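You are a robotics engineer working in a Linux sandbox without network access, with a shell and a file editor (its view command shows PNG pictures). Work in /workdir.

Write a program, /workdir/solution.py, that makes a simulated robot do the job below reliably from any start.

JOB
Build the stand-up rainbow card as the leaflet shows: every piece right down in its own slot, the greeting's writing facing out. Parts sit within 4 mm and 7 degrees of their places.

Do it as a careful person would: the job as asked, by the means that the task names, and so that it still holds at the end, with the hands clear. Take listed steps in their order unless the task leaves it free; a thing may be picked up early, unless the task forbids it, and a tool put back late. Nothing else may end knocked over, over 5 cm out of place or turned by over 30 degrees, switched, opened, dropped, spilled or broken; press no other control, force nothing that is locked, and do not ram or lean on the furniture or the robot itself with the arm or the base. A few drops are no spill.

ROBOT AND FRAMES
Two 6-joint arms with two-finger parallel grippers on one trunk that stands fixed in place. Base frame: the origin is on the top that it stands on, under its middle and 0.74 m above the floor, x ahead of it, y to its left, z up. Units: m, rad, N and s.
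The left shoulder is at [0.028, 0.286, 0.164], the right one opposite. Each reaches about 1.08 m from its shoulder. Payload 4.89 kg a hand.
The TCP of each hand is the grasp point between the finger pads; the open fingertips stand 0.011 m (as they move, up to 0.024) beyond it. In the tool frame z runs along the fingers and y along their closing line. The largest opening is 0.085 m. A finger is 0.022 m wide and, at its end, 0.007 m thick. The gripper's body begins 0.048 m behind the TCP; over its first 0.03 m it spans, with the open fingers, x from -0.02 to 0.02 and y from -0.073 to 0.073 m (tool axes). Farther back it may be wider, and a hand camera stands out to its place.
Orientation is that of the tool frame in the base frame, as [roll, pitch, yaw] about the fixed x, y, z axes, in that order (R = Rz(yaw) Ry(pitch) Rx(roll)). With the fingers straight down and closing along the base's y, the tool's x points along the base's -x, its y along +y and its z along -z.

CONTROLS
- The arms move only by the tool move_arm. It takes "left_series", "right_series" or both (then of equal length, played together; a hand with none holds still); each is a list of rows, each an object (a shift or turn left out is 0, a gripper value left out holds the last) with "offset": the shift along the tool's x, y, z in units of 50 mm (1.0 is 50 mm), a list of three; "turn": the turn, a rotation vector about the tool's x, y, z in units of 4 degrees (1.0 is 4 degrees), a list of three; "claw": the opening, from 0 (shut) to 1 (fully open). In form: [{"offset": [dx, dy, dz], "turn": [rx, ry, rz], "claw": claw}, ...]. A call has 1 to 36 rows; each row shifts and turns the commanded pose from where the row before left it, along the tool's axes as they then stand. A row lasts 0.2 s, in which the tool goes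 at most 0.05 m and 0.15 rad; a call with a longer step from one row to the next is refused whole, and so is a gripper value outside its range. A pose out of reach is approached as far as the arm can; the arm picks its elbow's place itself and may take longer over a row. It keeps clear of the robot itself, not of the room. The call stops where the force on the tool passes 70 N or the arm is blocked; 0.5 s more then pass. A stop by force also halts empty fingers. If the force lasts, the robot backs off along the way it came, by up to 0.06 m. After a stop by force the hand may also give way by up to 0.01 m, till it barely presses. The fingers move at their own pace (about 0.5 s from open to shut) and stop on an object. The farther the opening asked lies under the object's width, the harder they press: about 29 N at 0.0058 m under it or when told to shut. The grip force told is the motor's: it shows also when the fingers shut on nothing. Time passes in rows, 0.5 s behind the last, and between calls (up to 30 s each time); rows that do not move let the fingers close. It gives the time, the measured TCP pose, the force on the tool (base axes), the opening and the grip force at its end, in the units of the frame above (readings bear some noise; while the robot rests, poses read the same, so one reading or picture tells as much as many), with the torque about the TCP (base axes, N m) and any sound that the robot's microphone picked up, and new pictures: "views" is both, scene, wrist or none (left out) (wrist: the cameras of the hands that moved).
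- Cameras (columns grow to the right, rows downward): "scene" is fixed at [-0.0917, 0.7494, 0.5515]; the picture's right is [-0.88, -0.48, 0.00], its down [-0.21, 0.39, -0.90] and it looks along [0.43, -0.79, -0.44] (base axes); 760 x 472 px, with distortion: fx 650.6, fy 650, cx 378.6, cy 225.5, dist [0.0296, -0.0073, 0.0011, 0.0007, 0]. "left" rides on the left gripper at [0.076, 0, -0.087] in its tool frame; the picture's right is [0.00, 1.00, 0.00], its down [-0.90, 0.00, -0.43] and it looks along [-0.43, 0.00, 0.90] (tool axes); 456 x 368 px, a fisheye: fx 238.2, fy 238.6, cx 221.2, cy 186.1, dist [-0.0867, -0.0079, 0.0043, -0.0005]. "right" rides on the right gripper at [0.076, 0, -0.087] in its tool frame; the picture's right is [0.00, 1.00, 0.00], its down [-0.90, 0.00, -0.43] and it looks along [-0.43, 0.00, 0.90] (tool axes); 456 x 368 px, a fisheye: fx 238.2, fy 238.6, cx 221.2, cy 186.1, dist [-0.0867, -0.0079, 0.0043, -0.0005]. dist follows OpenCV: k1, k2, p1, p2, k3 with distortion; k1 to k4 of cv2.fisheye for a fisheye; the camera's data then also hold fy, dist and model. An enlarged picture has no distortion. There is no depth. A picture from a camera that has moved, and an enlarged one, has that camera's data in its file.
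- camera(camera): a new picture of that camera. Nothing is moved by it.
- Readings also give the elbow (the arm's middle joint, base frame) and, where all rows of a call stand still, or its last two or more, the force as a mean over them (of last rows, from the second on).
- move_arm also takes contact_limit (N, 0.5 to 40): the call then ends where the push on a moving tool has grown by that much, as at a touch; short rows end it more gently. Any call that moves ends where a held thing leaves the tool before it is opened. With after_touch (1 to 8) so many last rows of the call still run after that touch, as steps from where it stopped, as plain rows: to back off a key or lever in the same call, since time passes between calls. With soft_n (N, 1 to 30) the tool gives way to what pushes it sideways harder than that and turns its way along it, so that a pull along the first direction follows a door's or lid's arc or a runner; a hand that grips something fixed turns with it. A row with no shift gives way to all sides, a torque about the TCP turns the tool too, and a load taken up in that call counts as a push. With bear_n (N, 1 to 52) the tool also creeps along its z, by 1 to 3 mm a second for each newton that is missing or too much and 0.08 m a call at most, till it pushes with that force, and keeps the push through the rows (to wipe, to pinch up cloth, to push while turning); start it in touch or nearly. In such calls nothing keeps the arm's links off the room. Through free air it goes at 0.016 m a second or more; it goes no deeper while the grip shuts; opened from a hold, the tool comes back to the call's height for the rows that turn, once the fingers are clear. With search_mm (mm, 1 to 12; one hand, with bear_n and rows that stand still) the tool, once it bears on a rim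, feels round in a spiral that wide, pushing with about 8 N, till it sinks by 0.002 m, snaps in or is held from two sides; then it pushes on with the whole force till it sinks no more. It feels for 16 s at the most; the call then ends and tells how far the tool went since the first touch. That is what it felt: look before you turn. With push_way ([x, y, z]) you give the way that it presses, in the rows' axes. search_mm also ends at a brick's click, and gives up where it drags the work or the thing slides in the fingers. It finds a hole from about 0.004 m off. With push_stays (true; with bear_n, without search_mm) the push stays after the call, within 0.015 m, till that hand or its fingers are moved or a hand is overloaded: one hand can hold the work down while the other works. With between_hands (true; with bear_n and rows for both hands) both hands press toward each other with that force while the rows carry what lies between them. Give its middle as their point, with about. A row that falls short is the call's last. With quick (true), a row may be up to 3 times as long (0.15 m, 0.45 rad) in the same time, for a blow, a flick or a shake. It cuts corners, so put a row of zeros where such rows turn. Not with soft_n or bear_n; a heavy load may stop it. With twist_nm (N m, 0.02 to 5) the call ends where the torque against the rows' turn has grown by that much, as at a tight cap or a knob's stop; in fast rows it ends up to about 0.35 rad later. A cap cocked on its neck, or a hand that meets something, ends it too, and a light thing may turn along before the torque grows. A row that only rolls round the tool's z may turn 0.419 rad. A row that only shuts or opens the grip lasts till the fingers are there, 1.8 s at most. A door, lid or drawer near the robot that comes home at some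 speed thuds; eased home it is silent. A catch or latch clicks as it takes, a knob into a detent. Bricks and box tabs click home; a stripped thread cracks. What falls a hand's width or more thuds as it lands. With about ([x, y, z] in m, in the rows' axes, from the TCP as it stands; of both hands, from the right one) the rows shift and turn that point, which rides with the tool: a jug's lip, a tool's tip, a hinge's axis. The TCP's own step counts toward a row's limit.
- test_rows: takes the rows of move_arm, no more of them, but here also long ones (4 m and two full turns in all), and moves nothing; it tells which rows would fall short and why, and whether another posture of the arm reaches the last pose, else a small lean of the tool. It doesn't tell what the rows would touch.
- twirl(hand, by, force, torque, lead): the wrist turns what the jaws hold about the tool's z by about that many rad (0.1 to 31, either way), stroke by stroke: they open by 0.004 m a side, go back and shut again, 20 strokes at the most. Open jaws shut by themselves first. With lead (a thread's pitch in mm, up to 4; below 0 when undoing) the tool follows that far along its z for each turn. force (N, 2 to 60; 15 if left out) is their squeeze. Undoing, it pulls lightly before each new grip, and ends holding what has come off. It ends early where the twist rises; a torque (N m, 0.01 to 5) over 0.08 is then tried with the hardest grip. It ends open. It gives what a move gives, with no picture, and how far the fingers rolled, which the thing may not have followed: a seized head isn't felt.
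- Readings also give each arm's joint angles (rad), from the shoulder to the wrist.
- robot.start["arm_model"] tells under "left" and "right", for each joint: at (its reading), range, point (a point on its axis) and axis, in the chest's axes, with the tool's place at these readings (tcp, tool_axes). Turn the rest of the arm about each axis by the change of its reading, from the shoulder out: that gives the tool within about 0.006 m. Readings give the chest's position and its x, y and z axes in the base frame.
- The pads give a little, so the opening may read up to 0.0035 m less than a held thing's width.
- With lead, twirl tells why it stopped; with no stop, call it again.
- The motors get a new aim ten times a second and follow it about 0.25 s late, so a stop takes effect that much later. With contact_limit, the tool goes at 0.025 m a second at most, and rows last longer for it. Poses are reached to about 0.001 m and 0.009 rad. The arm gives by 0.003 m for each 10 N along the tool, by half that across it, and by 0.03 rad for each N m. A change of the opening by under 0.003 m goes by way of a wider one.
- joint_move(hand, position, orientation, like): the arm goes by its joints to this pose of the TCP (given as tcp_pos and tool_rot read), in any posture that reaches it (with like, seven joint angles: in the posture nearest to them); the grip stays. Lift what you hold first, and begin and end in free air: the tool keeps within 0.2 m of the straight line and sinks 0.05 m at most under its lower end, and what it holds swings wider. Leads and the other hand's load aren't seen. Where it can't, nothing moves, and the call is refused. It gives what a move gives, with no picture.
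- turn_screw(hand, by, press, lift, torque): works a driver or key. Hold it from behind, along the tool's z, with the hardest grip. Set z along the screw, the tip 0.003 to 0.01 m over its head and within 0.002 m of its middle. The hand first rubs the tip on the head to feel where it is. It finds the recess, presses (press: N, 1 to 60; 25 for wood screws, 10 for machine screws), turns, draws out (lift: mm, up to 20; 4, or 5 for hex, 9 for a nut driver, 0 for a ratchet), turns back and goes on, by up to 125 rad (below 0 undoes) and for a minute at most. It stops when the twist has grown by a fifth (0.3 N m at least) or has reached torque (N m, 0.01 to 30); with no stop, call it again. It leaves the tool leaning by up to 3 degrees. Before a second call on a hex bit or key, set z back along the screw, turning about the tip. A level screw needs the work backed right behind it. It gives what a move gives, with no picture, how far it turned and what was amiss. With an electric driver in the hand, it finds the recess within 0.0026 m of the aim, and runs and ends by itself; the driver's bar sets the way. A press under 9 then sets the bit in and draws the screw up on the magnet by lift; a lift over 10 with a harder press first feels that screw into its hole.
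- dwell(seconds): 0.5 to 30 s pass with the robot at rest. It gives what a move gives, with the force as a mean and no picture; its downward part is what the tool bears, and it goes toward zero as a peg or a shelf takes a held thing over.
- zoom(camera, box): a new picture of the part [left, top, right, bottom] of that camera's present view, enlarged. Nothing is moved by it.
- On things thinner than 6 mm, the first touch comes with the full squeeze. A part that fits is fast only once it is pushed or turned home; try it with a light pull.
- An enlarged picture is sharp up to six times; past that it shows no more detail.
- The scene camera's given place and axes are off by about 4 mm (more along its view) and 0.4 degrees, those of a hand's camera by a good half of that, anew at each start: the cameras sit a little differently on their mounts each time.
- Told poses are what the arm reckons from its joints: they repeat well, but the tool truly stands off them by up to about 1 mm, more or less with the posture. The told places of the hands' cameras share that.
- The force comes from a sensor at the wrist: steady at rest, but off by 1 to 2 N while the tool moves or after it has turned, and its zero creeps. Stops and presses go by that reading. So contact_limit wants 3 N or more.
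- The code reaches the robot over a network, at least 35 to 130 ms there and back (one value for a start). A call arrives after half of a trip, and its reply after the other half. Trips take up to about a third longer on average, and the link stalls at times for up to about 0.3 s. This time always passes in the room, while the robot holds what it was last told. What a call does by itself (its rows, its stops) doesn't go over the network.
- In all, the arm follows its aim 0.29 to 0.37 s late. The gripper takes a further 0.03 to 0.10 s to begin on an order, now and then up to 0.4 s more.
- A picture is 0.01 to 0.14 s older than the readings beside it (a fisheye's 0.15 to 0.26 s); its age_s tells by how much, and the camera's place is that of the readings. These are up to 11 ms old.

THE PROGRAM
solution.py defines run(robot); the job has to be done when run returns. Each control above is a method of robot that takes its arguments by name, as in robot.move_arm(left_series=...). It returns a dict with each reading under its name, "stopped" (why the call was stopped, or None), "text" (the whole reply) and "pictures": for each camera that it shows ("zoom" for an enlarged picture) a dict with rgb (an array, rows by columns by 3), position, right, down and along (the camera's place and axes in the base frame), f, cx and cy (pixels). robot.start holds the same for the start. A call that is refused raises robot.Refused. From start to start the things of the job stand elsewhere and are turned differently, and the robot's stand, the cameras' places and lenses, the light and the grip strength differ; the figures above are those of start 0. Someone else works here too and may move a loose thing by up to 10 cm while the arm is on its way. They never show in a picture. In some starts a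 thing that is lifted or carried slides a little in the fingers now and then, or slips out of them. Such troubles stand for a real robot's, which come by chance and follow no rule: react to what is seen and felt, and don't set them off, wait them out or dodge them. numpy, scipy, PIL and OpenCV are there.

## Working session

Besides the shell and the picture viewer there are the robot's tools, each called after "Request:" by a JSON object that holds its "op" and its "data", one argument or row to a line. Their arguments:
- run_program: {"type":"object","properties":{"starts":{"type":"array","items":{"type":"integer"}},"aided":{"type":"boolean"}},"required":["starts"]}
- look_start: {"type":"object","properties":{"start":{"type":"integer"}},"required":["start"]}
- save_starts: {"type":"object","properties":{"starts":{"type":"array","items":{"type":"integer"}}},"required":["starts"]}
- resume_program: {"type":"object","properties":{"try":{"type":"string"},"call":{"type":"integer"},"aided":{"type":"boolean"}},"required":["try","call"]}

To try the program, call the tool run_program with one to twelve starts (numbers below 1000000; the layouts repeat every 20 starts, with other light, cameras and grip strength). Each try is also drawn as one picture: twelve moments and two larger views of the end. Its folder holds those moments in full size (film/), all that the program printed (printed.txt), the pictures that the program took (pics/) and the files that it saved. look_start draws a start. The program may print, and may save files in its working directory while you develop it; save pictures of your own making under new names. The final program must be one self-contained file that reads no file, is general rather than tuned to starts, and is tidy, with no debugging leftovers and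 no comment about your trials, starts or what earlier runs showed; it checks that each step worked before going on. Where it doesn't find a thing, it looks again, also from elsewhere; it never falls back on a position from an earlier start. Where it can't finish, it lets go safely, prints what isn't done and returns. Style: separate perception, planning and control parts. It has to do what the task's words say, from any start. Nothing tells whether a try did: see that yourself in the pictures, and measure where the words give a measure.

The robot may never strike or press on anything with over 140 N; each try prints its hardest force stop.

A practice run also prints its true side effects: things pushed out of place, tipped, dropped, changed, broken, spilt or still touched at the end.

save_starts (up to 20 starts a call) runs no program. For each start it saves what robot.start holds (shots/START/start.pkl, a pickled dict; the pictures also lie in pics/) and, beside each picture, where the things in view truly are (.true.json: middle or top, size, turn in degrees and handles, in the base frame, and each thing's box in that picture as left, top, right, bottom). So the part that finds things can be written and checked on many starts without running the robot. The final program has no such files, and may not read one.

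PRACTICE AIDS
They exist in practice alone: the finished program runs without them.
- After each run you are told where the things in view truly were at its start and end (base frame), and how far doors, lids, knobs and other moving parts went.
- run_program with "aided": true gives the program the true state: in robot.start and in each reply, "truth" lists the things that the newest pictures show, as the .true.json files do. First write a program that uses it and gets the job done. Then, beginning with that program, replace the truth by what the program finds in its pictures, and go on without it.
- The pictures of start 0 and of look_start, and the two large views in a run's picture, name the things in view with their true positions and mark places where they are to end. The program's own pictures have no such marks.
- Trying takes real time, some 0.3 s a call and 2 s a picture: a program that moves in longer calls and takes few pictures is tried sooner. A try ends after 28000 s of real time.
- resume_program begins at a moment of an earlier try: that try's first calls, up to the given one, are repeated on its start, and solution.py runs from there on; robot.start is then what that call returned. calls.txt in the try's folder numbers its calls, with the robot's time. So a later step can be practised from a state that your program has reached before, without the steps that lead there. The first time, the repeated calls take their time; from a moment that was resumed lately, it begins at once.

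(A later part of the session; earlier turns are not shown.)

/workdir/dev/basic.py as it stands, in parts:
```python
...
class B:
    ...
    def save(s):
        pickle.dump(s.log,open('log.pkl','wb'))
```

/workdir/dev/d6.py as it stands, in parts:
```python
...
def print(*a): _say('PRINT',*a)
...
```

```bash
cd /workdir && sed -n 1150,1530p solution.py
```

```text
        return gathering_cost(piece.pose, grip, room)
    tool = grip.taking(piece.pose)
    return awkwardness(tool, room.headroom(grip.hand, tool, PICK_GAP))


def placing_cost(piece, grip, room):
    tool = piece.goal.seat() @ grip.on_piece
    off_centre = abs(apply(grip.on_piece, (0, 0, FINGERTIP))[0]) / piece.half_width
    return awkwardness(tool, room.headroom(grip.hand, tool, RELEASE_GAP)) + 2 * off_centre


def is_sure(piece, grip, room):
    """Whether the fingers reach far enough onto the piece from above, and the hand can put it in like that."""
    x, _, z = apply(inv(grip.on_piece), piece.rim(2 * MM)[0]).T
    tool = piece.goal.seat() @ grip.on_piece
    return (np.any((np.abs(x) < 8 * MM) & (z < FINGERTIP - piece.height / 40))
            and tool[2, 2] < -0.55 and room.headroom(grip.hand, tool, RELEASE_GAP) > -4 * MM)


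def cheapest_first(options, cost):
    costs = [cost(option) for option in options]
    return [options[k] for k in np.argsort(costs, kind="stable") if np.isfinite(costs[k])]


def placing_grips(piece, room):
    return cheapest_first(face_grips(piece.pinches), lambda grip: placing_cost(piece, grip, room))


def direct_grips(piece, room, last_hand):
    """The grips that fit both where the piece is and at its goal, best first."""
    near_hand = "left" if piece.pose[1, 3] > piece.goal.seat()[1, 3] else "right"
    return cheapest_first(placing_grips(piece, room),
                          lambda grip: taking_cost(piece, grip, room) + placing_cost(piece, grip, room)
                          + (grip.hand != near_hand) + 0.5 * (grip.hand != last_hand))


def meeting_pose(*grips):
    """A piece's pose in front of the robot at which each of its two hands leans to its own side."""
    left, right = (grip.on_piece for grip in sorted(grips, key=lambda grip: grip.hand))
    across = unit(backed_off(left, 0.15)[:3, 3] - backed_off(right, 0.15)[:3, 3])
    ahead = unit(np.cross(left[:3, 2] + right[:3, 2], across))
    middle = np.eye(4)
    middle[:3] = np.c_[ahead, across, np.cross(ahead, across), (left[:3, 3] + right[:3, 3]) / 2]
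    return pose(MEETING_POINT) @ inv(middle)


def receiving_grips(giving, candidates, room):
    """Those of the grips with which the other hand can take the piece over, best first."""
    def cost(grip):
        hand = seen_from(giving.on_piece, hand_outline(grip.on_piece, grip.width + 2 * LOOSE_PLAY))
        other = seen_from(grip.on_piece, hand_outline(giving.on_piece, giving.width + LOOSE_PLAY))
        spare = min(prism_clearance(gripper_prisms(giving.width + LOOSE_PLAY), hand),
                    prism_clearance(gripper_prisms(grip.width + 2 * LOOSE_PLAY), other))
        if spare < 4 * MM:
            return np.inf
        meeting = meeting_pose(giving, grip)
        tools = {each.hand: meeting @ each.on_piece for each in (giving, grip)}
        if not all(room.is_free(hand, line(backed_off(tool, 0.18), tool), PICK_GAP) for hand, tool in tools.items()):
            return np.inf
        wrists = sphere_clearance(*(room.arms[hand].posture(tool).lower for hand, tool in tools.items()))
        return 10 * MM / min(spare, 20 * MM) + 0.1 / min(wrists, 0.15) if wrists > 0.05 else np.inf

    return cheapest_first([grip for grip in candidates if grip.hand != giving.hand], cost)


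def passing_grips(piece, giving, room):
    """Grips for the other hand: those that can put the piece in, then those that can pass it back to one."""
    placing = placing_grips(piece, room)
    for grip in receiving_grips(giving, placing, room):
        taken, placed = meeting_pose(giving, grip) @ grip.on_piece, piece.goal.seat() @ grip.on_piece
        if room.route(grip.hand, taken, placed, THICKNESS, (piece, inv(grip.on_piece))):
            yield grip
    for grip in receiving_grips(giving, rim_grips(piece), room):
        if receiving_grips(grip, placing, room):
            yield grip


def relay_grips(piece, room):
    """The grips that can take a piece; first those from which the other hand can best take it over."""
    def cost(grip):
        return taking_cost(piece, grip, room)

    candidates = face_grips(piece.pinches) + ([] if piece.slot else loose_grips(piece))
    placing = placing_grips(piece, room)
    return cheapest_first(cheapest_first(candidates, cost)[:24],
                          lambda grip: cost(grip) + 3 / (0.2 + len(receiving_grips(grip, placing, room))))


# ======================================================================================
# Control
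# ======================================================================================

FULL_GAP = 85 * MM
MAX_ROWS = 36
PLAY = np.repeat((1.2 * MM, 0.007), 3)


def rows_along(start, path):
    rows = []
    for before, after in zip([start] + path, path):
        change = twist(inv(before) @ after)
        rows.append({"offset": (change[:3] / (50 * MM)).tolist(), "turn": (change[3:] / (4 * DEG)).tolist()})
    return rows


class Arm:
    """One hand with its camera.

    `aim` follows the pose that the robot was last told and `tool` is the measured one.
    `piece` is what the fingers hold and `hold` its pose in the tool's frame.
    """

    def __init__(self, robot, hand):
        self.robot, self.hand = robot, hand
        self.mount, self.white = NOMINAL_MOUNT, np.ones(3)
        self.lens = robot.start["pictures"][hand]
        self.piece, self.hold = None, None
        self._read(robot.start)
        self.aim = self.tool

    @property
    def load(self):
        return self.piece and (self.piece, self.hold)

    def _call(self, control, **arguments):
        try:
            return getattr(self.robot, control)(**arguments)
        except self.robot.Refused as refusal:
            raise Trouble(f"the robot refused {control}: {refusal}") from refusal

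    def _read(self, reply):
        turn = Rotation.from_euler("xyz", reply[f"{self.hand}_tool_rot"]).as_rotvec()
        self.tool = pose(reply[f"{self.hand}_tcp_pos"], turn)
        self.force = np.array(reply.get(f"{self.hand}_mean force", reply[f"{self.hand}_force"]))
        self.gap = reply[f"{self.hand}_finger_gap"]
        self.stopped = reply["stopped"]

    def _play(self, rows, **options):
        self._read(self._call("move_arm", **{f"{self.hand}_series": rows}, **options))

    def follow(self, path, gap=None, limit=None, rest=2):
        """Moves through these poses, one a row. False if the robot stopped or fell short."""
        path = list(path) + [path[-1]] * rest
        options = {"contact_limit": limit} if limit else {}
        for first in range(0, len(path), MAX_ROWS):
            part = path[first:first + MAX_ROWS]
            rows = rows_along(self.aim, part)
            if gap is not None and first == 0:
                rows[0]["claw"] = gap / FULL_GAP
            self._play(rows, **options)
            misses = [twist(inv(tool) @ self.tool) for tool in [self.aim] + part]
            arrived = not self.stopped and np.all(np.abs(misses[-1]) < 6 * PLAY)
            row = len(part) if arrived else np.argmin(np.linalg.norm(misses / PLAY, axis=1))
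            excess = misses[row] - np.clip(misses[row], -PLAY, PLAY)
            self.aim = ([self.aim] + part)[row] @ pose(excess[:3], excess[3:])
            if self.piece and self.gap < THICKNESS / 2:
                self.piece.lose(self.tool @ self.hold)
                self.piece = None
                raise Trouble("it slipped out of the fingers")
            if not arrived:
                return False
        return True

    def glide(self, goal, step=45 * MM, **options):
        return self.follow(line(self.aim, goal, step), **options)

    def aim_for(self, goal):
        """The aim that takes the measured pose to this goal."""
        return goal @ inv(self.tool) @ self.aim

    def set_gap(self, gap):
        self._play([{"claw": gap / FULL_GAP}, {}, {}])

    def grasp(self, grip, bearing=None):
        """Shuts the fingers for this grip, bearing with that force on what is under them."""
        opening = self.gap
        if bearing:
            self._play([{}] * 5 + [{"claw": 0}, {}, {}], bear_n=bearing)
            self.aim = self.tool
        else:
            self.set_gap(0)
        if not 0.8 * grip.width - MM < self.gap < 1.2 * grip.span + 3 * MM:
            self.set_gap(opening)
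            raise Trouble("the fingers did not close on it")

    def release(self, gap=RELEASE_GAP):
        self.piece = None
        self.set_gap(gap)

    def objection(self, path):
        """Why the robot can't follow this path; empty if it can. Its end is tested most closely."""
        head, tail = path[:-MAX_ROWS // 3], path[-MAX_ROWS // 3:]
        stride = len(head) // (MAX_ROWS - len(tail)) + 1
        rows = rows_along(self.aim, head[::-stride][::-1] + tail)
        text = self._call("test_rows", **{f"{self.hand}_series": rows})["text"]
        return text if "fall short" in text else ""

    def _view(self, picture):
        return View(picture, self.tool @ self.mount, self.white, self.tool, self.gap, self.load)

    def look_wide(self):
        return self._view(self._call("camera", camera=self.hand)["pictures"][self.hand])

    def look_at(self, points, margin=0.06):
        """An enlarged, undistorted picture of these points and that angle around them."""
        lens = self._view(self.lens)
        pixels = lens.project(np.reshape(points, (-1, 3)))
        reach = np.array([0.75, 0.68]) * lens.focal
        low = np.clip(pixels.min(axis=0) - margin * lens.focal, lens.centre - reach, lens.centre + reach - 80)
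        high = np.clip(pixels.max(axis=0) + margin * lens.focal, low + 80, lens.centre + reach)
        box = [int(round(value)) for value in (*low, *high)]
        return self._view(self._call("zoom", camera=self.hand, box=box)["pictures"]["zoom"])


# ======================================================================================
# The job
# ======================================================================================

ATTEMPTS = 7
OVERVIEWS = ((0.40, 0.22), (0.48, 0.15), (0.42, 0.40))
CALIBRATION_VIEWS = ((0, 50, 220, -120), (50, -20, 110, -120), (0, 30, 110, 0),
                     (60, 0, 220, 0), (-20, -50, 220, 120), (40, 20, 110, 120))


class Builder:
    def __init__(self, robot):
        chest = np.array(robot.start["chest position"])
        self.robot = robot
        self.kit = Kit()
        self.arms = {hand: Arm(robot, hand) for hand in HANDS}
        self.models = {hand: Kinematics(robot.start["arm_model"][hand], chest) for hand in HANDS}
        self.last_hand = "right"

    def room(self, ignored=None):
        return Surroundings(self.kit, self.models, ignored)

    # ---- moving about

    def park(self, arm, spots):
        """Takes the arm to the first of these poses that it can get to. False if there is none."""
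        room = self.room()
        for spot in spots:
            path = room.route(arm.hand, arm.aim, spot, arm.gap, arm.load)
            if path and not arm.objection(path):
                return arm.follow(path, rest=0)
        return False

    def withdraw(self, arm):
        return self.park(arm, self.room().parking_spots(arm.hand, [self.arms[OTHER[arm.hand]].aim], 0.03))

    def clear_way(self, arm, goal, gap, ignored=None, onward=()):
        """A route to above the goal from which the arm can go down and onward; None if there is none.

        The other arm is parked if it is in the way.
        """
        other, room = self.arms[OTHER[arm.hand]], self.room(ignored)
        choice, spares = 0, [0.03, 0.06, 0.10]
        for _ in range(6):
            path = room.route(arm.hand, arm.aim, goal, gap, arm.load, choice=choice)
            if path is None:
                break
            whole = [*ending_at(path, goal), *onward]
            if room.arm_clearance(arm.hand, whole, [other.aim]) < spares[0]:
                spots = room.parking_spots(other.hand, whole, spares[0])
                if spots and not self.park(other, spots) and self.withdraw(arm):
                    self.park(other, spots)
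                    continue
            objection = arm.objection(whole)
            if not objection:
                return path
            if "other arm" in objection and len(spares) > 1:
                del spares[0]
            else:
                choice += 1
        return None

    def travel(self, arm, goal, gap=None, ignored=None, depth=0.0):
        """Goes to above the goal, with room to go on down to that depth under it."""
        path = self.clear_way(arm, goal, gap or arm.gap, ignored, [raised(goal, -depth)] * 2)
        if path is None:
            raise Trouble("there is no free way")
        if not arm.follow(path, gap=gap, rest=3):
            raise Trouble(f"the arm did not arrive ({arm.stopped})")

    def go_to(self, arm, goal, gap=None):
        """Goes right to the goal. False if there is none, or no way to it."""
        path = goal is not None and self.clear_way(arm, goal, gap or arm.gap)
        return bool(path) and arm.follow(ending_at(path, goal), gap=gap, rest=3)

    # ---- finding things

    def find(self, arm, wide_view, board, centre, reach, slack=1.0):
        """Searches for a board and checks each likely place in an enlarged picture."""
        known = [other for other in self.kit.boards if other is not board and other.pose is not None]
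        for guesses in search_board(wide_view, board, centre, reach, known):
            view = arm.look_at([board.faces(guess) for guess in guesses], margin=0.12)
            closer = next(search_board(view, board, guesses[0][:2, 3], 0.05, known), [])
            frame = locate_board(view, board, self.kit.pieces, closer or guesses, slack)
            if frame is not None:
                board.pose = frame
                return True
        return False

    def overview(self, x, y):
        """Takes both hands high over the table, y to each side. Returns each arm's view."""
        for arm in sorted(self.arms.values(), key=lambda arm: self.models[arm.hand].side * arm.aim[1, 3]):
            model = self.models[arm.hand]
            up, spot = raised(arm.aim, 0.42 - arm.aim[2, 3]), looking_down((x, model.side * y, 0.42))
            if self.kit.leaflet is not None:
                self.go_to(arm, spot, PICK_GAP)
            else:
                arm.follow(line(arm.aim, up) + (model.sweep(up, spot) or line(up, spot)), gap=PICK_GAP, rest=3)
        return {arm: arm.look_wide() for arm in self.arms.values()}

    def survey(self):
        """Finds the boards and the leaflet from high up, looking again from other places if need be."""
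        for place in OVERVIEWS:
            views = self.overview(*place)
            for arm, view in views.items():
                cast = table_white(view)
                arm.white, view.rgb = arm.white * cast, view.rgb / np.float32(cast)
                for board in self.kit.boards:
                    if board.pose is None:
                        self.find(arm, view, board, (0.3, view.eye[1]), 0.3, slack=6)
            if all(board.pose is not None for board in self.kit.boards):
                self.kit.leaflet = locate_leaflet(views.values(), self.kit.racks)
                return
        raise Trouble("not found: " + ", ".join(board.name for board in self.kit.boards if board.pose is None))

    def sight(self, arm, board, slack=1.0):
        """Looks at a board where it was. Returns the view, or None if the board doesn't show there."""
        view = arm.look_at(board.faces(board.pose))
        frame, _ = fit_board(view, board, board.pose, self.kit.pieces, slack)
        frame, support = fit_board(view, board, frame, self.kit.pieces, slack)
        if support < 0.8:
            nearby = locate_board(view, board, self.kit.pieces, [board.pose], slack)
            if nearby is not None:
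                frame = nearby
            elif support < 0.6:
                return None
        board.pose = frame
        return view

    def find_again(self, arm, board, slack=1.0):
        """Searches for a board that has been moved, from ever higher up."""
        for height in (0.0, 0.30, 0.45):
            if height > arm.aim[2, 3]:
                arm.glide(raised(arm.aim, height - arm.aim[2, 3]), rest=3)
            if self.find(arm, arm.look_wide(), board, board.pose[:2, 3], 0.15, slack):
                return
        raise Trouble(f"the {board.name} is not seen")

    def come_to(self, arm, board, goal, slack=1.0, **options):
        """Travels to goal(), a pose over the board, anew if the board turns out to have moved.

        Returns the last view of the board.
        """
        for attempt in range(5):
            expected = goal()
            self.travel(arm, expected, **options)
            view = self.sight(arm, board, slack)
            if view is None:
                self.find_again(arm, board, slack)
                continue
            if arm.piece:
                arm.hold = inv(arm.tool) @ fit_edge_on(view, arm.piece, arm.tool @ arm.hold)
            if np.linalg.norm(goal()[:3, 3] - arm.aim[:3, 3]) < 5 * MM:
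                return view
            above = raised(goal(), max(arm.aim[2, 3] - goal()[2, 3], 0))
            if not arm.follow(line(arm.aim, above) + line(above, goal(), 25 * MM), rest=3):
                raise Trouble(f"the arm did not get down ({arm.stopped})")
            close_view = self.sight(arm, board, slack)
            if close_view or attempt >= 2:
                return close_view or view
        raise Trouble(f"the {board.name} keeps moving")

    def calibrate(self, arm):
        """Finds how the camera sits on the hand, by looking at the base with the wrist turned."""
        base = self.kit.base
        for _ in range(3):
            tools, sightings = [], []
```

```bash
cd /workdir && sed -n 1530,1910p solution.py
```

```text
            tools, sightings = [], []
            for *offset, roll in CALIBRATION_VIEWS:
                spot = self.room().viewpoint(arm.hand, base.pose[:3, 3], np.array(offset) * MM, roll * DEG)
                if spot is None:
                    continue
                direct = self.models[arm.hand].sweep(arm.aim, spot)
                if not (tools and direct and self.room().is_free(arm.hand, direct, arm.gap, margin=10 * MM)):
                    direct = ending_at(self.clear_way(arm, spot, arm.gap), spot)
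                if not (direct and arm.follow(direct, rest=3)):
                    continue
                view = self.sight(arm, base, slack=20)
                if view is None:
                    self.find_again(arm, base, slack=20)
                    break
                tools.append(view.tool)
                sightings.append(inv(view.pose) @ base.pose)
            if len(tools) >= 4:
                mount, misfit = solve_mount(tools, sightings)
                if misfit < 6:
                    arm.mount, base.pose = mount, tools[-1] @ mount @ sightings[-1] if view else base.pose
                    return
        raise Trouble(f"the {arm.hand} camera's place could not be measured")

    def measure_hold(self, arm):
        """Shows the held piece's face to the other hand's camera, to learn how it sits in the fingers."""
        watcher, side = self.arms[OTHER[arm.hand]], self.models[arm.hand].side
        for yaw in sorted((0, np.pi), key=lambda yaw: -np.cos(yaw) * arm.aim[0, 0]):
            self.travel(arm, looking_down((0.36, side * 0.08, 0.42), yaw))
            self.travel(watcher, pose((0.36, -side * 0.08, 0.44), (side * 64 * DEG, 0, 0))
                        @ looking_down((0, 0, 0), -side * np.pi / 2))
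            fingers = apply(arm.tool, [(0, 0, -15 * MM)])
            view = watcher.look_at(np.vstack([*arm.piece.faces(arm.tool @ arm.hold), fingers]), margin=0.1)
            hold = locate_held(view, arm.piece, arm.tool, arm.hold)
            if hold is not None:
                arm.hold = hold
                return
        raise Trouble("its place in the fingers could not be measured")

    def views_around(self, point):
        """Enlarged pictures of a place from three sides."""
        views = []
        for hand in sorted(HANDS, key=lambda hand: abs(np.linalg.norm(point - self.models[hand].origin) - 0.45)):
            for roll in (-120, 0, 120):
                spot = self.room().viewpoint(hand, point, (0.03, 0.11, 0.23), roll * DEG)
                if len(views) < 3 and self.go_to(self.arms[hand], spot):
                    views.append(self.arms[hand].look_at(ground_grid(point, 0.12, 0.12, point[2])))
        return views

    def examine(self, piece, point):
        """The pose of a lost piece near this point, from views centred on it; None if it isn't there."""
        for _ in range(3):
            views = self.views_around(point)
            frame = locate_loose(views, piece, self.kit, point) if len(views) > 1 else None
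            if frame is None:
                break
            middle = np.r_[apply(frame, piece.points)[:, :2].mean(axis=0), BOARD_HEIGHT]
            if np.linalg.norm(middle - point) < 0.08:
                return frame
            point = middle
        return None

    def find_fallen(self, piece):
        """Searches for a lost piece, from several places if need be, and notes where it is."""
        def promise(patch):
            return min(patch[1], 1e-3) / (0.1 + np.linalg.norm(patch[0][:2] - piece.last_known[:2, 3]))

        checked = []
        for place in OVERVIEWS:
            patches = [(np.r_[piece.last_known[:2, 3], BOARD_HEIGHT], 2e-4)]
            for view in self.overview(*place).values():
                patches += colour_patches(view, piece, self.kit)
            points = (point for point, _ in sorted(patches, key=promise, reverse=True)
                      if all(np.linalg.norm(point - old) > 0.05 for old in checked))
            for point in itertools.islice(points, 3):
                checked.append(point)
                frame = self.examine(piece, point)
                if frame is not None:
                    return piece.found(frame)
        raise Trouble("it has fallen and is not seen")

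    # ---- taking a piece

    def choose_grip(self, piece, tried):
        """The best grip not yet tried, and whether it can put the piece in without the other hand."""
        room = self.room(ignored=piece)

        def untried_first(grips):
            return sorted(grips, key=lambda grip: sum(
                grip.hand == old.hand and np.allclose(grip.on_piece, old.on_piece) for old in tried))

        for grip in untried_first(direct_grips(piece, room, self.last_hand)):
            taken, placed = piece.pose @ grip.on_piece, piece.goal.seat() @ grip.on_piece
            carry = ending_at(room.route(grip.hand, taken, placed, THICKNESS, (piece, inv(grip.on_piece))), placed)
            if carry and self.clear_way(self.arms[grip.hand], taken, PICK_GAP, piece, [taken] * 2 + carry):
                return grip, True
        for grip in untried_first(relay_grips(piece, room)):
            if self.clear_way(self.arms[grip.hand], grip.taking(piece.pose), grip.opening, piece):
                return grip, False
        raise Trouble("no hand can take it there")

    def grasp_standing(self, arm, piece, grip):
        """Pinches a piece that stands in a slot. Returns the tool's pose at which it did."""
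        def pinch():
            return piece.pose @ grip.on_piece

        clear = piece.height + FINGERTIP + 12 * MM - grip.on_piece[2, 3]
        self.come_to(arm, piece.slot.board, lambda: raised(pinch(), clear), gap=PICK_GAP, ignored=piece)
        above = raised(pinch(), clear - 5 * MM)
        if not arm.follow([arm.aim_for(tool) for tool in [above] + line(above, pinch(), 5 * MM)], limit=4):
            raise Trouble("the fingers met something")
        tool = arm.tool
        arm.grasp(grip)
        return tool

    def grasp_fallen(self, arm, piece, grip):
        """Pinches a loose piece; by its edges, with the fingertips on what it lies on."""
        by_edges = grip.width > THICKNESS
        pinch = grip.taking(piece.pose)
        if not self.go_to(arm, backed_off(pinch, LOOSE_APPROACH), grip.opening):
            raise Trouble("there is no free way")
        arrived = (arm.glide(backed_off(pinch, 6 * MM), step=4 * MM, limit=4, rest=0)
                   and arm.glide(backed_off(pinch, -8 * MM * by_edges), step=1.5 * MM, limit=4))
        if (inv(pinch) @ arm.tool)[2, 3] < -6 * MM:
            raise Trouble("the fingers met something")
        arm.grasp(grip, bearing=3 if by_edges and not arrived else None)
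        return arm.tool

    def pick(self, piece, grip):
        """Takes a piece and lifts it clear. Returns the arm that holds it."""
        arm, slot, rest = self.arms[grip.hand], piece.slot, piece.pose
        self.last_hand = grip.hand
        tool = (self.grasp_standing if slot else self.grasp_fallen)(arm, piece, grip)
        error = twist(inv(grip.taking(piece.pose)) @ tool)
        arm.piece, arm.hold = piece, inv(grip.on_piece @ pose(error[:3] * (1, 0, 1), error[3:] * (0, 1, 0)))
        droop = apply(rest, piece.points)[:, 2].min() - apply(tool @ arm.hold, piece.points)[:, 2].min()
        piece.lose(rest)
        if not arm.glide(raised(arm.aim, LIFT_OUT + max(droop, 0)), step=4 * MM, limit=8, rest=0):
            arm.glide(tool, step=2 * MM, limit=12)
            arm.release(grip.span + 6 * MM)
            piece.slot = slot
            raise Trouble("it does not come free")
        if not slot:
            arm.glide(self.room().way_out(arm.hand, arm.aim, grip.width, arm.load), step=4 * MM, limit=4, rest=0)
        return arm

    def hand_over(self, giver):
        """Passes the held piece to the other hand. False if it can't."""
        piece, taker = giver.piece, self.arms[OTHER[giver.hand]]
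        giving, gap = Grip(giver.hand, inv(giver.hold), giver.gap), THICKNESS + 2 * LOOSE_PLAY
        for grip in itertools.islice(passing_grips(piece, giving, self.room()), 12):
            meeting = meeting_pose(giving, grip)
            pinch = meeting @ grip.on_piece
            waiting = backed_off(pinch, 0.14)
            if not (self.go_to(taker, waiting, gap) and self.go_to(giver, meeting @ giving.on_piece)
                    and np.allclose(taker.aim, waiting, atol=0.02) and not taker.objection(line(waiting, pinch))):
                continue
            if taker.glide(backed_off(pinch, LOOSE_APPROACH)) and taker.glide(pinch, step=4 * MM, limit=4):
                with contextlib.suppress(Trouble):
                    taker.grasp(grip)
                    giver.release(giver.gap + LOOSE_PLAY)
                    taker.piece, taker.hold = piece, inv(grip.on_piece)
            empty = giver if taker.piece else taker
            empty.glide(backed_off(empty.aim, 0.14))
            if taker.piece:
                return True
        return False

    def secure(self, arm):
        """Measures the arm's hold, and changes hands as long as it is a poor one. Returns the arm that holds."""
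        self.measure_hold(arm)
        for _ in range(3):
            if is_sure(arm.piece, Grip(arm.hand, inv(arm.hold)), self.room()) or not self.hand_over(arm):
                break
            arm = self.arms[OTHER[arm.hand]]
            self.measure_hold(arm)
        return arm

    # ---- putting a piece in

    def align(self, arm, target):
        """Brings the held piece's foot to the target; the arm takes small steps only from afar."""
        for attempt in range(6):
            error = twist(inv(target) @ arm.tool @ arm.hold)
            sideways = abs(error[1]) + arm.piece.half_foot * abs(error[5])
            if max(sideways / 0.3, abs(error[0]) / 0.4, abs(error[2]) / 1.0) < MM * (1 + 0.2 * attempt):
                break
            tilt = error[3:5] * (np.abs(error[3:5]) > 0.008)
            gain = 1.0 if attempt == 0 else 0.6
            goal = target @ pose(-gain * error[:3], -gain * np.r_[tilt, error[5]]) @ inv(target) @ arm.aim
            aside = target @ pose((2 * MM, 2 * MM, 4 * MM), (0, 0, 0.02)) @ inv(target) @ goal
            if not arm.follow(line(arm.aim, aside, 5 * MM) + [aside] + line(aside, goal, 3 * MM), limit=3.5):
                return False
        return True

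    def insert(self, arm, slot):
        """Lowers the held piece till it bears or the fingers run out of room. Returns the way left."""
        def remaining():
            return (inv(slot.seat()) @ arm.tool @ arm.hold)[2, 3]

        free = arm.force[2]
        stop = self.room().release_height(arm.hand, slot.seat() @ inv(arm.hold))
        ending = [(stop / MM, 2, 6, 2.5)] if stop else [(2, 2.5, 6, 2.5), (-1.5, 1, 10, 1.0), (-3, 1, 10, 1.0)]
        for height, step, limit, bearing in [(13.5, 1.5, 4, 1.8), (10, 1, 8, 2.5)] + ending:
            arrived = arm.glide(raised(arm.aim, height * MM - remaining()), step=step * MM, limit=limit)
            if not arrived or arm.force[2] - free > bearing:
                break
        return remaining()

    def press_down(self, arm, piece):
        """Presses on a standing piece's top with the shut fingertips, and feels that it is right down."""
        top = apply(piece.pose, (0, 0, piece.height))
        corner = np.array([-11 * MM * np.clip(10 * arm.aim[2, 0], -1, 1), 0, FINGERTIP])

        def aim_at(height):
            return pose(top + (0, 0, height) - apply(arm.tool, corner)) @ arm.aim

        if not arm.glide(aim_at(SLOT_DEPTH + 3 * MM), gap=0.0, step=20 * MM, rest=3):
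            raise Trouble("the hand does not get over it")
        for force in (6, 14):
            if arm.glide(aim_at(2 * MM), step=2 * MM, limit=force):
                arm.glide(aim_at(-6 * MM), step=MM, limit=force)
            down = arm.stopped and abs(apply(arm.tool, corner)[2] - top[2]) < 2 * MM
            arm.glide(aim_at(SLOT_DEPTH + 3 * MM), step=10 * MM)
            if down:
                return
        raise Trouble("it was not felt to be right down")

    def press_again(self, piece):
        """Presses a piece that is in its slot down from straight above."""
        for grip in placing_grips(piece, self.room(ignored=piece)):
            def above():
                return raised(piece.pose @ grip.on_piece, piece.height + 0.045 - grip.on_piece[2, 3])

            arm = self.arms[grip.hand]
            if self.clear_way(arm, above(), RELEASE_GAP):
                self.come_to(arm, piece.slot.board, above, gap=RELEASE_GAP)
                return self.press_down(arm, piece)
        raise Trouble("no hand can press it down")

    def place(self, arm, slot):
        """Puts the held piece right down into the slot and lets go of it."""
        piece = arm.piece

        def hover():
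            return raised(slot.seat(), LIFT_OUT + 12 * MM) @ inv(arm.hold)

        shifts = [(0, 0), (0, 0), (1, 0), (-1, 0), (0, 0.8), (0, -0.8), (2, 0), (-2, 0)]
        for tries in (2, 2, 6, 8, 8):
            self.come_to(arm, slot.board, hover, depth=LIFT_OUT + 8 * MM)
            for x, y in shifts[:tries]:
                aligned = self.align(arm, slot.seat() @ pose((x * MM, y * MM, SLOT_DEPTH + 2.5 * MM)))
                remaining = self.insert(arm, slot) if aligned else np.inf
                if remaining < 7 * MM:
                    return self.let_go(arm, slot, remaining)
                arm.glide(raised(arm.aim, hover()[2, 3] - arm.aim[2, 3]), step=4 * MM, rest=3)
                if remaining > SLOT_DEPTH + 1.5 * MM or self.sight(arm, slot.board) is None:
                    break
            arm = self.secure(arm)
        raise Trouble("it does not go into its slot")

    def let_go(self, arm, slot, remaining):
        """Leaves the piece in the slot. Unless it was felt and is seen right down, it is pressed down."""
        piece, pinch = arm.piece, apply(inv(arm.hold), (0, 0, FINGERTIP))
        clear = piece.height + FINGERTIP + 18 * MM - inv(arm.hold)[2, 3]
        arm.release()
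        piece.slot = slot
        arm.glide(raised(arm.aim, clear), step=10 * MM)
        if slot is piece.goal:
            view = self.sight(arm, slot.board)
            felt = abs(remaining) < 1.2 * MM and abs(pinch[0]) < 40 * MM
            if not (felt and view and piece_support(view, piece, piece.pose) > 0.6):
                self.press_down(arm, piece)

    def check_writing(self):
        """Looks at the banner's faces. If the writing shows at the back, the banner has to come out."""
        banner, hands = self.kit.banner, (self.last_hand, OTHER[self.last_hand])
        for side, height, hand, yaw in itertools.product((-1, 1), (0.13, 0.21), hands, (0, np.pi)):
            arm = self.arms[hand]
            heading = np.arctan2(arm.aim[1, 0], arm.aim[0, 0]) + yaw
            spot = looking_down(apply(banner.pose, (0, side * 0.1, height)), heading)
            if self.room().headroom(hand, spot, arm.gap) < 8 * MM or not self.go_to(arm, spot):
                continue
            seen = self.sight(arm, self.kit.base)
            ink = ink_share(arm.look_at(banner.faces(banner.pose)), banner.pose) if seen else None
            if ink is None or (side < 0 and ink < 0.1):
                continue
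            if side > 0 and ink > 0.1:
                banner.slot, banner.loose = None, banner.pose @ HALF_TURN
            return
        print("The banner's writing could not be made out.")

    def lay_down(self, arm):
        """Lowers the held piece onto a free part of the table and lets go of it."""
        spots = self.room().table_spots(arm.hand, arm.aim, arm.gap, arm.load)
        any(self.go_to(arm, spot) for spot in itertools.islice(spots, 5))
        lowest = apply(arm.tool @ arm.hold, arm.piece.points)[:, 2].min()
        arm.glide(raised(arm.aim, -lowest), step=3 * MM, limit=4)
        arm.piece.lose(arm.tool @ arm.hold)
        arm.release(arm.gap + LOOSE_PLAY)
        arm.glide(raised(arm.aim, 0.06), step=10 * MM)

    # ---- the whole card

    def empty_hands(self):
        """Puts what a hand still holds back into its rack, or else on the table."""
        for arm in self.arms.values():
            with contextlib.suppress(Trouble):
                if arm.piece and arm.hold[2, 2] < -0.5:
                    self.place(arm, arm.piece.home)
            with contextlib.suppress(Trouble):
                if arm.piece:
                    self.lay_down(arm)

    def install(self, piece):
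        """Gets one piece into its slot, beginning again from where it is when a step goes wrong."""
        tried = []
        for attempt in range(ATTEMPTS):
            try:
                if piece.pose is None:
                    self.find_fallen(piece)
                if piece.slot is piece.goal:
                    self.press_again(piece)
                else:
                    grip, direct = self.choose_grip(piece, tried)
                    tried.append(grip)
                    arm = self.pick(piece, grip)
                    if not (direct or self.hand_over(arm)):
                        raise Trouble("it could not be passed to the other hand")
                    self.place(arm if direct else self.secure(self.arms[OTHER[arm.hand]]), piece.goal)
                if piece is self.kit.banner:
                    self.check_writing()
                if piece.slot is piece.goal:
                    return
            except Trouble as trouble:
                print(f"The {piece.name}: {trouble}.")
                self.empty_hands()
                if piece.pose is not None and (attempt % 2 or not piece.slot):
                    piece.lose(piece.pose)
        raise Trouble(f"the {piece.name} could not be put in")

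    def inspect(self):
        """Looks at the whole card from above. Returns the pieces that don't show in their slots."""
        base, unseen = self.kit.base, list(self.kit.pieces)
        for hand, roll in itertools.product((self.last_hand, OTHER[self.last_hand]), (0, 120, -120)):
            arm, spot = self.arms[hand], self.room().viewpoint(hand, base.pose[:3, 3], (0.06, 0, 0.3), roll * DEG)
            if unseen and self.go_to(arm, spot):
                if self.sight(arm, base) is None:
                    self.find_again(arm, base)
                view = arm.look_at(np.vstack([apply(piece.pose, piece.points) for piece in unseen]))
                unseen = [piece for piece in unseen
                          if all(piece_support(view, piece, seat) < 0.6 for seat in piece.goal.swayed_seats())]
        return unseen

    def build(self):
        to_do = list(self.kit.pieces)
        try:
            self.survey()
            for arm in self.arms.values():
                self.calibrate(arm)
            while to_do:
                self.install(to_do[0])
                del to_do[0]
            to_do = self.inspect()
            if to_do:
                raise Trouble("not all pieces show in their slots")
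        except Trouble as trouble:
            print(f"Stopped: {trouble}. Not done: {', '.join(piece.name for piece in to_do)}.")
        else:
            print("The card is built.")
        if self.kit.leaflet is not None:
            for hand in (self.last_hand, OTHER[self.last_hand]):
                with contextlib.suppress(Trouble):
                    self.withdraw(self.arms[hand])


def run(robot):
    Builder(robot).build()
```

```bash
cd /workdir && cat mk.sh dev/wrap.py dev/mont.py; python3 - <<'E'
from PIL import Image
d='runs/034_start30349/pics/'
ns=['102_zoom','105_zoom','109_zoom','129_zoom','133_zoom','136_zoom','158_zoom','162_zoom','165_zoom']
ims=[Image.open(d+n+'.png') for n in ns]
print([i.size for i in ims])
W=Image.new('RGB',(1500,1500))
for k,i in enumerate(ims):
    i=i.copy(); i.thumbnail((500,500)); W.paste(i,(500*(k%3),500*(k//3)))
W.save('dev/m.png')
E
```

```text
#!/bin/bash
# mk.sh [dev script]: build solution.py with logging ; mk.sh final: build the clean one
cat src/[a-e]_*.py > dev/core.py
if [ "$1" = final ]; then cp dev/core.py solution.py; else cat dev/core.py dev/wrap.py $1 > solution.py; fi
python3 -c "import solution"


# ---------------- development logging (not part of the final program)
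import pickle as _pk, traceback as _tb, time as _tm
_LOG=[];_TXT=[];_S={'n':0,'t':0,'depth':0}
np.set_printoptions(suppress=True,linewidth=220,precision=2)
def _say(*a): _TXT.append(f"[{_S['n']} {_S['t']}] "+' '.join(str(x) for x in a))
class _Robot:
    def __init__(s,r): s._r=r; s.start=r.start; s.Refused=r.Refused
    def __getattr__(s,name):
        f=getattr(s._r,name)
        def call(**k):
            _S['n']+=1
            t0=_tm.time();s0=_S['t'];r=f(**k);_S.setdefault('real',[]).append((name,r.get('time_s',s0)-s0,_tm.time()-t0))
            _S['t']=r.get('time_s',_S['t'])
            for p in r['pictures'].values(): p['call']=_S['n']
            _LOG.append(('call',_S['n'],name,k,{a:b for a,b in r.items() if a not in('pictures',)}))
            if name=='move_arm':
                h='left' if 'left_series' in k else 'right'
                snd=[l for l in r['text'].split('\n') if 'sound' in l or 'heard' in l or 'short' in l]
                _say('   move',h[0],len(k[h+'_series']),k.get('contact_limit',''),np.array(r[h+'_tcp_pos'])*1e3,'F',r.get(h+'_mean force',r[h+'_force']),'gap',r[h+'_finger_gap'],r[h+'_finger_force'],(r['stopped'] or '').replace('the force on the tool changed by as much as was asked; the commanded pose now lies on the row\'s line, as far along as the tool got','TOUCH'),*snd)
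            if name=='test_rows' and 'fall short' in r['text']: _say('   TEST',r['text'][:200])
            return r
        return call
def _fmt(v):
    if isinstance(v,np.ndarray) and v.shape==(4,4): return str(twist(v)*1e3)
    if isinstance(v,(Piece,Board)): return v.name
    if isinstance(v,Slot): return v.board.name
    if isinstance(v,Arm): return v.hand
    if isinstance(v,Grip): return f'Grip({v.hand} x{v.on_piece[0,3]*1e3:.0f} side{np.sign(v.on_piece[0,0])} lean{-np.degrees(np.arcsin(v.on_piece[2,0])):.0f} w{v.width*1e3:.0f} z{v.on_piece[2,3]*1e3:.0f} s{v.slant:.1f})'
    if isinstance(v,(float,np.floating)): return f'{v:.4f}'
    if isinstance(v,tuple): return '('+', '.join(_fmt(x) for x in v)+')'
    if isinstance(v,(list,View,Builder,Kit)) or callable(v): return ''
    return str(v)
def _strip(v):
    if isinstance(v,View): return ('view',v.call,v.pose,v.white_,v.tool,v.gap,v.held)
    if isinstance(v,Board): return ('board',v.name,v.pose)
    if isinstance(v,Piece): return ('piece',v.name,v.last_known)
    if isinstance(v,list) and v and isinstance(v[0],Piece): return ('pieces',[None if p.slot is None else 'home' if p.slot is p.home else 'goal' for p in v],[b.pose for b in _S['b'].kit.boards])
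    if isinstance(v,Kit): return _strip(v.pieces)
    if isinstance(v,list) and v and isinstance(v[0],View): return [_strip(x) for x in v]
    if hasattr(v,'__dataclass_fields__'): return dict(v.__dict__)
    return v
def _trace(owner,name,keep=False,enter=False):
    f=getattr(owner,name,None) if owner else globals().get(name)
    if f is None: return
    def g(*a,**k):
        if enter: _say('>',name,*[_fmt(x) for x in a])
        rec=[_strip(x) for x in a] if keep else None
        t0=_tm.process_time()
        try: r=f(*a,**k)
        except Trouble as e:
            _say('!',name,repr(e)); raise
        if keep: _LOG.append(('fn',_S['n'],name,rec,k,_strip(r)))
        if name=='fit_edge_on': _say('  edge_on',twist(inv(a[2])@r)*1e3); return r
        if name=='fit_fingers': _say('  fingers',twist(inv(a[1])@r)*1e3); return r
        if name=='fit_face_on': _say('  face_on',twist(inv(a[3])@r[0])*1e3,r[1]); return r
        if not(enter and r is None): _say(' ',name,*[_fmt(x) for x in a if isinstance(x,(Piece,Board))],'->',_fmt(r),'cpu %.1f'%(_tm.process_time()-t0))
        return r
    setattr(owner,name,g) if owner else globals().__setitem__(name,g)
_vi=View.__init__
def _vinit(s,picture,frame,white,*a,**k):
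    _vi(s,picture,frame,white,*a,**k); s.call=picture.get('call',0); s.white_=white
View.__init__=_vinit
_bi=Builder.__init__
def _binit(s,r): _bi(s,r); _S['b']=s
Builder.__init__=_binit
for _n in ('locate_board','solve_mount','fit_board','fit_edge_on','fit_face_on','locate_held','ink_share','locate_loose','colour_patches'): _trace(None,_n,keep=True)
for _n in ('table_white','fit_fingers','overlap','is_sure'): _trace(None,_n)
for _n in ('survey','calibrate','choose_grip','pick','place','align','insert','measure_hold','press_down','let_go','find_again','find_fallen','hand_over','lay_down','secure','inspect','press_again','check_writing','withdraw'): _trace(Builder,_n,enter=_n not in('align','insert','choose_grip'))
_run=run
def run(robot):
    t0=_tm.time()
    try:
        (globals().get('_dev') or _run)(_Robot(robot))
    except Exception:
        _say(_tb.format_exc()); print(_tb.format_exc()[-150:])
    finally:
        _say('real',round(_tm.time()-t0),{n:np.sum([(1,b,c) for a,b,c in _S.get('real',[]) if a==n],axis=0) for n in('move_arm','zoom','camera','test_rows')})
        open('trace.txt','w').write('\n'.join(_TXT)+'\n'); _pk.dump(_LOG,open('log.pkl','wb'))
import sys,glob
from PIL import Image,ImageDraw
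d=sys.argv[1]; W=int(sys.argv[2]); ns=sys.argv[3:]
ims=[]
for n in ns:
    f=glob.glob(f'runs/{d}/pics/{int(n):03d}_*.png')[0]; im=Image.open(f).convert('RGB'); im.thumbnail((W,W)); ImageDraw.Draw(im).text((2,2),n,fill=(255,0,0)); ims.append(im)
c=min(len(ims),1300//W); r=-(-len(ims)//c); H=max(i.height for i in ims)
o=Image.new('RGB',(c*W,r*H))
for i,im in enumerate(ims): o.paste(im,(i%c*W,i//c*H))
o.save('dev/m.png')
[(456, 456), (456, 456), (456, 456), (456, 456), (456, 456), (456, 456), (456, 456), (456, 456), (456, 456)]
```

View /workdir/dev/m.png

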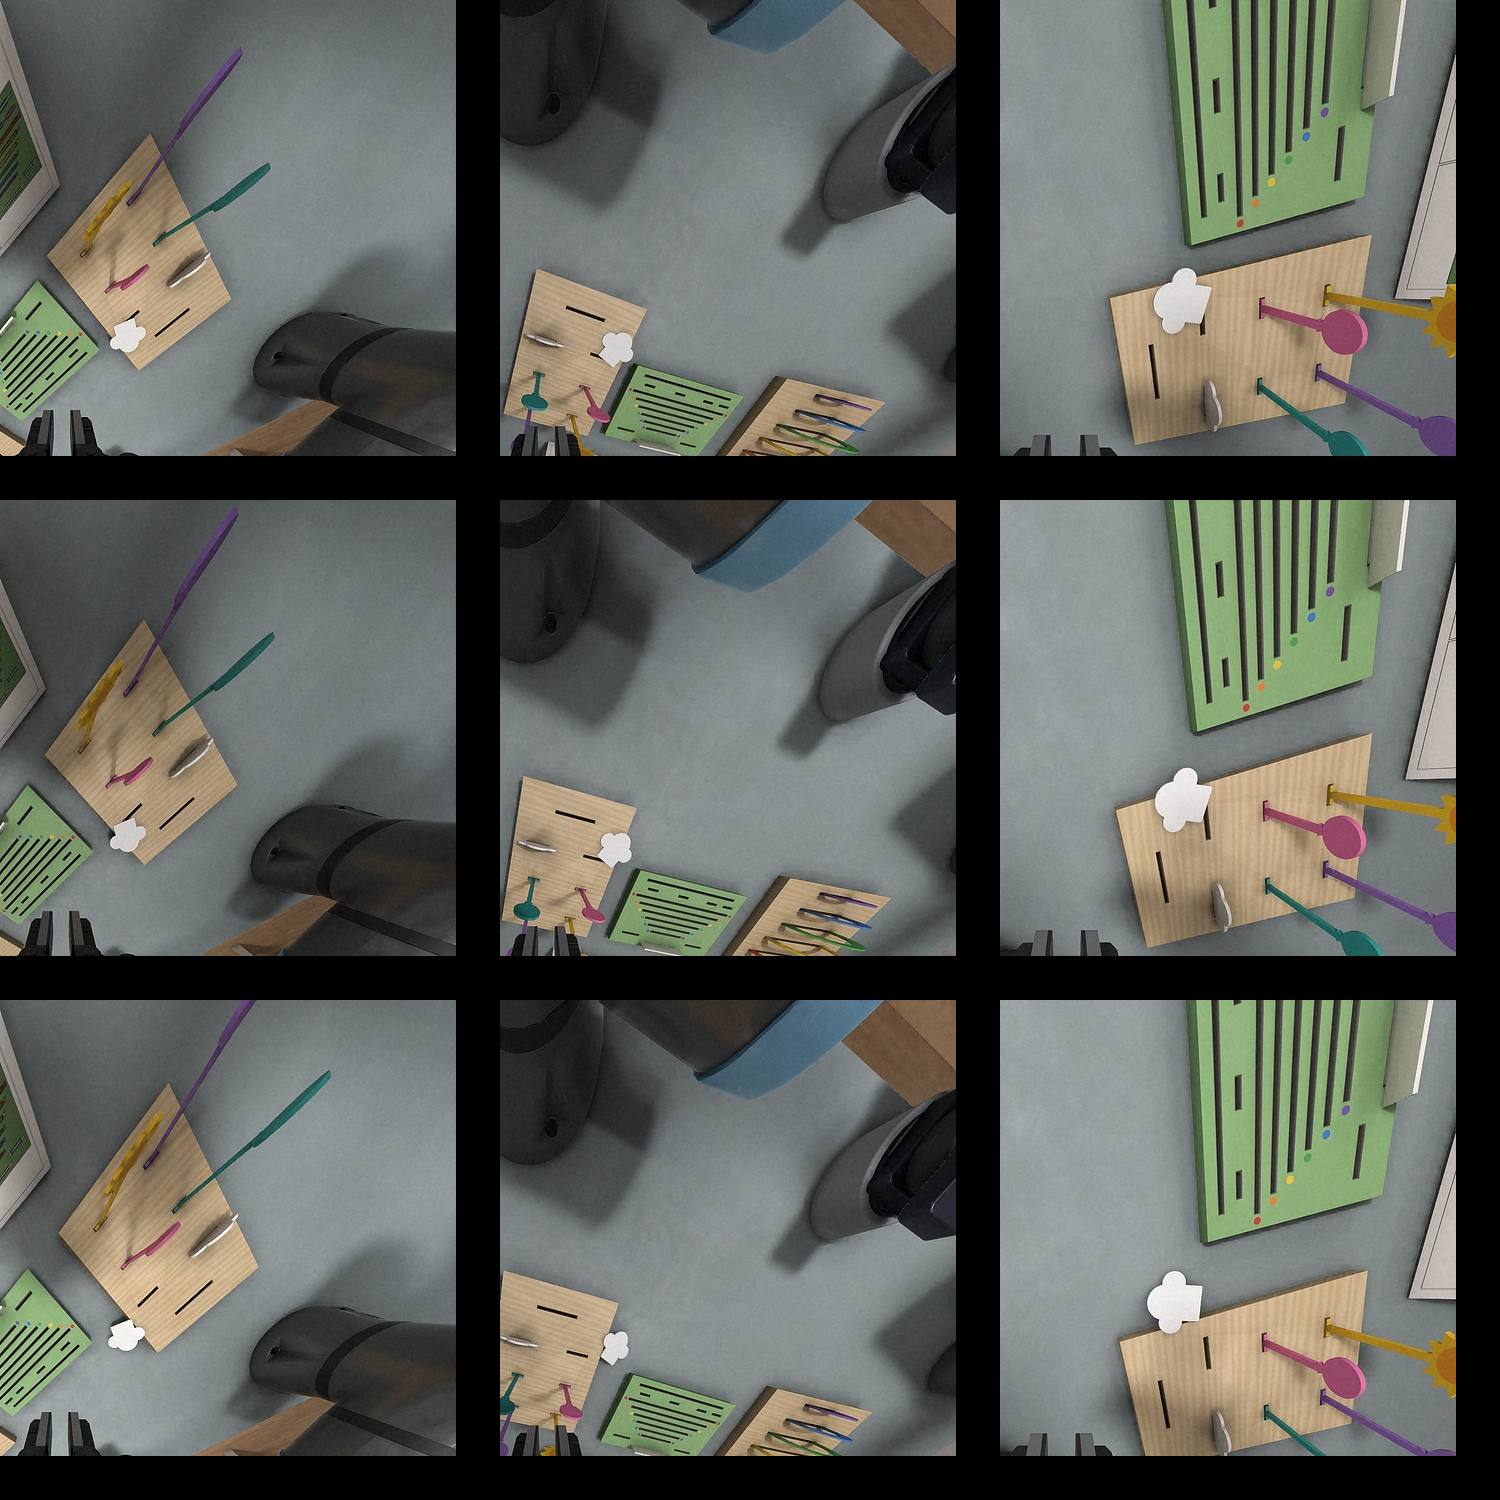

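```bash
cd /workdir && ./mk.sh && cat dev/t_loose.py | head -70; cat dev/tr.py | head -30
```

```text
from lg import *
import time
p=Kit().pieces[-1];print(p.rim(.011)[0].mean(axis=0)*1e3)
for d in sorted(glob.glob('runs/02[1-9]_*')):
    if not os.path.exists(d+'/log.pkl'): continue
    r=Run(d[5:8]+':'+d.split('start')[1])
    for l in r.fn('locate_loose'):
        if 'sky' not in l[3][1][1] or l[5] is None: continue
        K=r.kit(l[3][2]);p=K.pieces[-1];views=[r.view(x) for x in l[3][0]];t=time.time()
        F=locate_loose(views,p,K,l[3][3]);maps=[colour_map(v,p,K) for v in views]
        U=turned_about((0,0,p.height/2),(0,np.pi,0))
        print(d[5:],l[1],None if F is None else (np.round(F[:3,2]@l[5][:3,2],3),(apply(F,(0,0,.086))-apply(l[5],(0,0,.086)))*1e3,[round(float(overlap(views,maps,p,G)),3) for G in (l[5],l[5]@U,F,F@U)]),round(time.time()-t,1),flush=True)
from plan_test import *
from lg import Run
import re
for a in sys.argv[1:]:
    name,n=a.split('@');r=Run(name);n=int(n);b=Builder(R(int(name.split(':')[1])%20))
    l=r.calls[n];h='left' if 'left_series' in l[3] else 'right'
    last=[c for k,c in r.calls.items() if c[2]=='move_arm' and k<n][-1][4]
    for arm in b.arms.values(): arm._read(last)
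    print(a,l[4]['text'][:330]);T=b.arms[h].tool;bad=list(map(int,re.search(r'row ([\d, ]+) \(',l[4]['text'])[1].split(',')))
    o=b.models[OTHER[h]].posture(b.arms[OTHER[h]].tool);print(' other',twist(b.arms[OTHER[h]].tool)[:3])
    for i,row in enumerate(l[3][h+'_series'],1):
        T=T@pose(np.array(row['offset'])*.05,np.array(row['turn'])*4*DEG);p=b.models[h].posture(T)
        if i in(bad[0]-1,bad[0],bad[-1],bad[-1]+1): print(' ',i,T[:3,3],T[:3,2],p and (round(p.roll,2),round(sphere_clearance(p.spheres(),o.spheres()),3),round(sphere_clearance(p.spheres(),o.upper[:5]),3)))
```

Request:
{"op": "run_program", "data": {
  "starts": [30349],
  "aided": true
}}

```text
start 30349: the program ran to its end; ended at 795 s after 450 calls; force stops 0; side effects: none; picture: runs/035_start30349/film.png
truly, at the start (base frame, m): slotted card base middle [0.372, -0.032, 0.01], turned 95.0 degrees; greeting banner middle [0.269, -0.258, 0.024], turned -87.0 degrees; paper cloud middle [0.318, -0.208, 0.03], turned -87.0 degrees; paper cloud middle [0.324, -0.302, 0.03], turned -87.0 degrees; purple rainbow arch middle [0.239, 0.217, 0.034], turned -82.0 degrees; blue rainbow arch middle [0.272, 0.221, 0.04], turned -82.0 degrees; green rainbow arch middle [0.306, 0.226, 0.046], turned -82.0 degrees; yellow rainbow arch middle [0.34, 0.231, 0.052], turned -82.0 degrees; orange rainbow arch middle [0.373, 0.236, 0.058], turned -82.0 degrees; red rainbow arch middle [0.407, 0.241, 0.064], turned -82.0 degrees; pink paper balloon middle [0.375, -0.21, 0.071], turned -87.0 degrees; teal paper balloon middle [0.379, -0.294, 0.083], turned -87.0 degrees; purple paper balloon middle [0.439, -0.288, 0.086], turned -87.0 degrees; paper sun middle [0.434, -0.208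, 0.083], turned -87.0 degrees; sky panel middle [0.439, 0.246, 0.09], turned -82.0 degrees; rainbow card leaflet middle [0.607, -0.015, 0.133], turned -89.0 degrees
truly, at the end (base frame, m): slotted card base middle [0.373, -0.034, 0.01], turned 95.0 degrees; greeting banner middle [0.436, -0.029, 0.024], turned 95.0 degrees; paper cloud middle [0.428, -0.1, 0.03], turned 95.0 degrees; paper cloud middle [0.416, 0.038, 0.03], turned 95.0 degrees; purple rainbow arch middle [0.408, -0.032, 0.034], turned 95.0 degrees; blue rainbow arch middle [0.395, -0.032, 0.04], turned 95.0 degrees; green rainbow arch middle [0.382, -0.034, 0.046], turned 95.0 degrees; yellow rainbow arch middle [0.369, -0.035, 0.052], turned 95.0 degrees; orange rainbow arch middle [0.356, -0.036, 0.058], turned 95.0 degrees; red rainbow arch middle [0.342, -0.037, 0.064], turned 95.0 degrees; pink paper balloon middle [0.322, 0.045, 0.071], turned 94.0 degrees; teal paper balloon middle [0.324, 0.012, 0.083], turned 95.0 degrees; purple paper balloon middle [0.329, -0.046, 0.086], turned 95.0 degrees; paper sun middle [0.333, -0.106, 0.083], turned 95.0 degrees; sky panel middle [0.313, -0.04, 0.09], turned 95.0 degrees; narrow drying rack middle [0.354, -0.253, 0.01], turned -86.0 degrees
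The yellow arch: it slipped out of the fingers.
The card is built.
```

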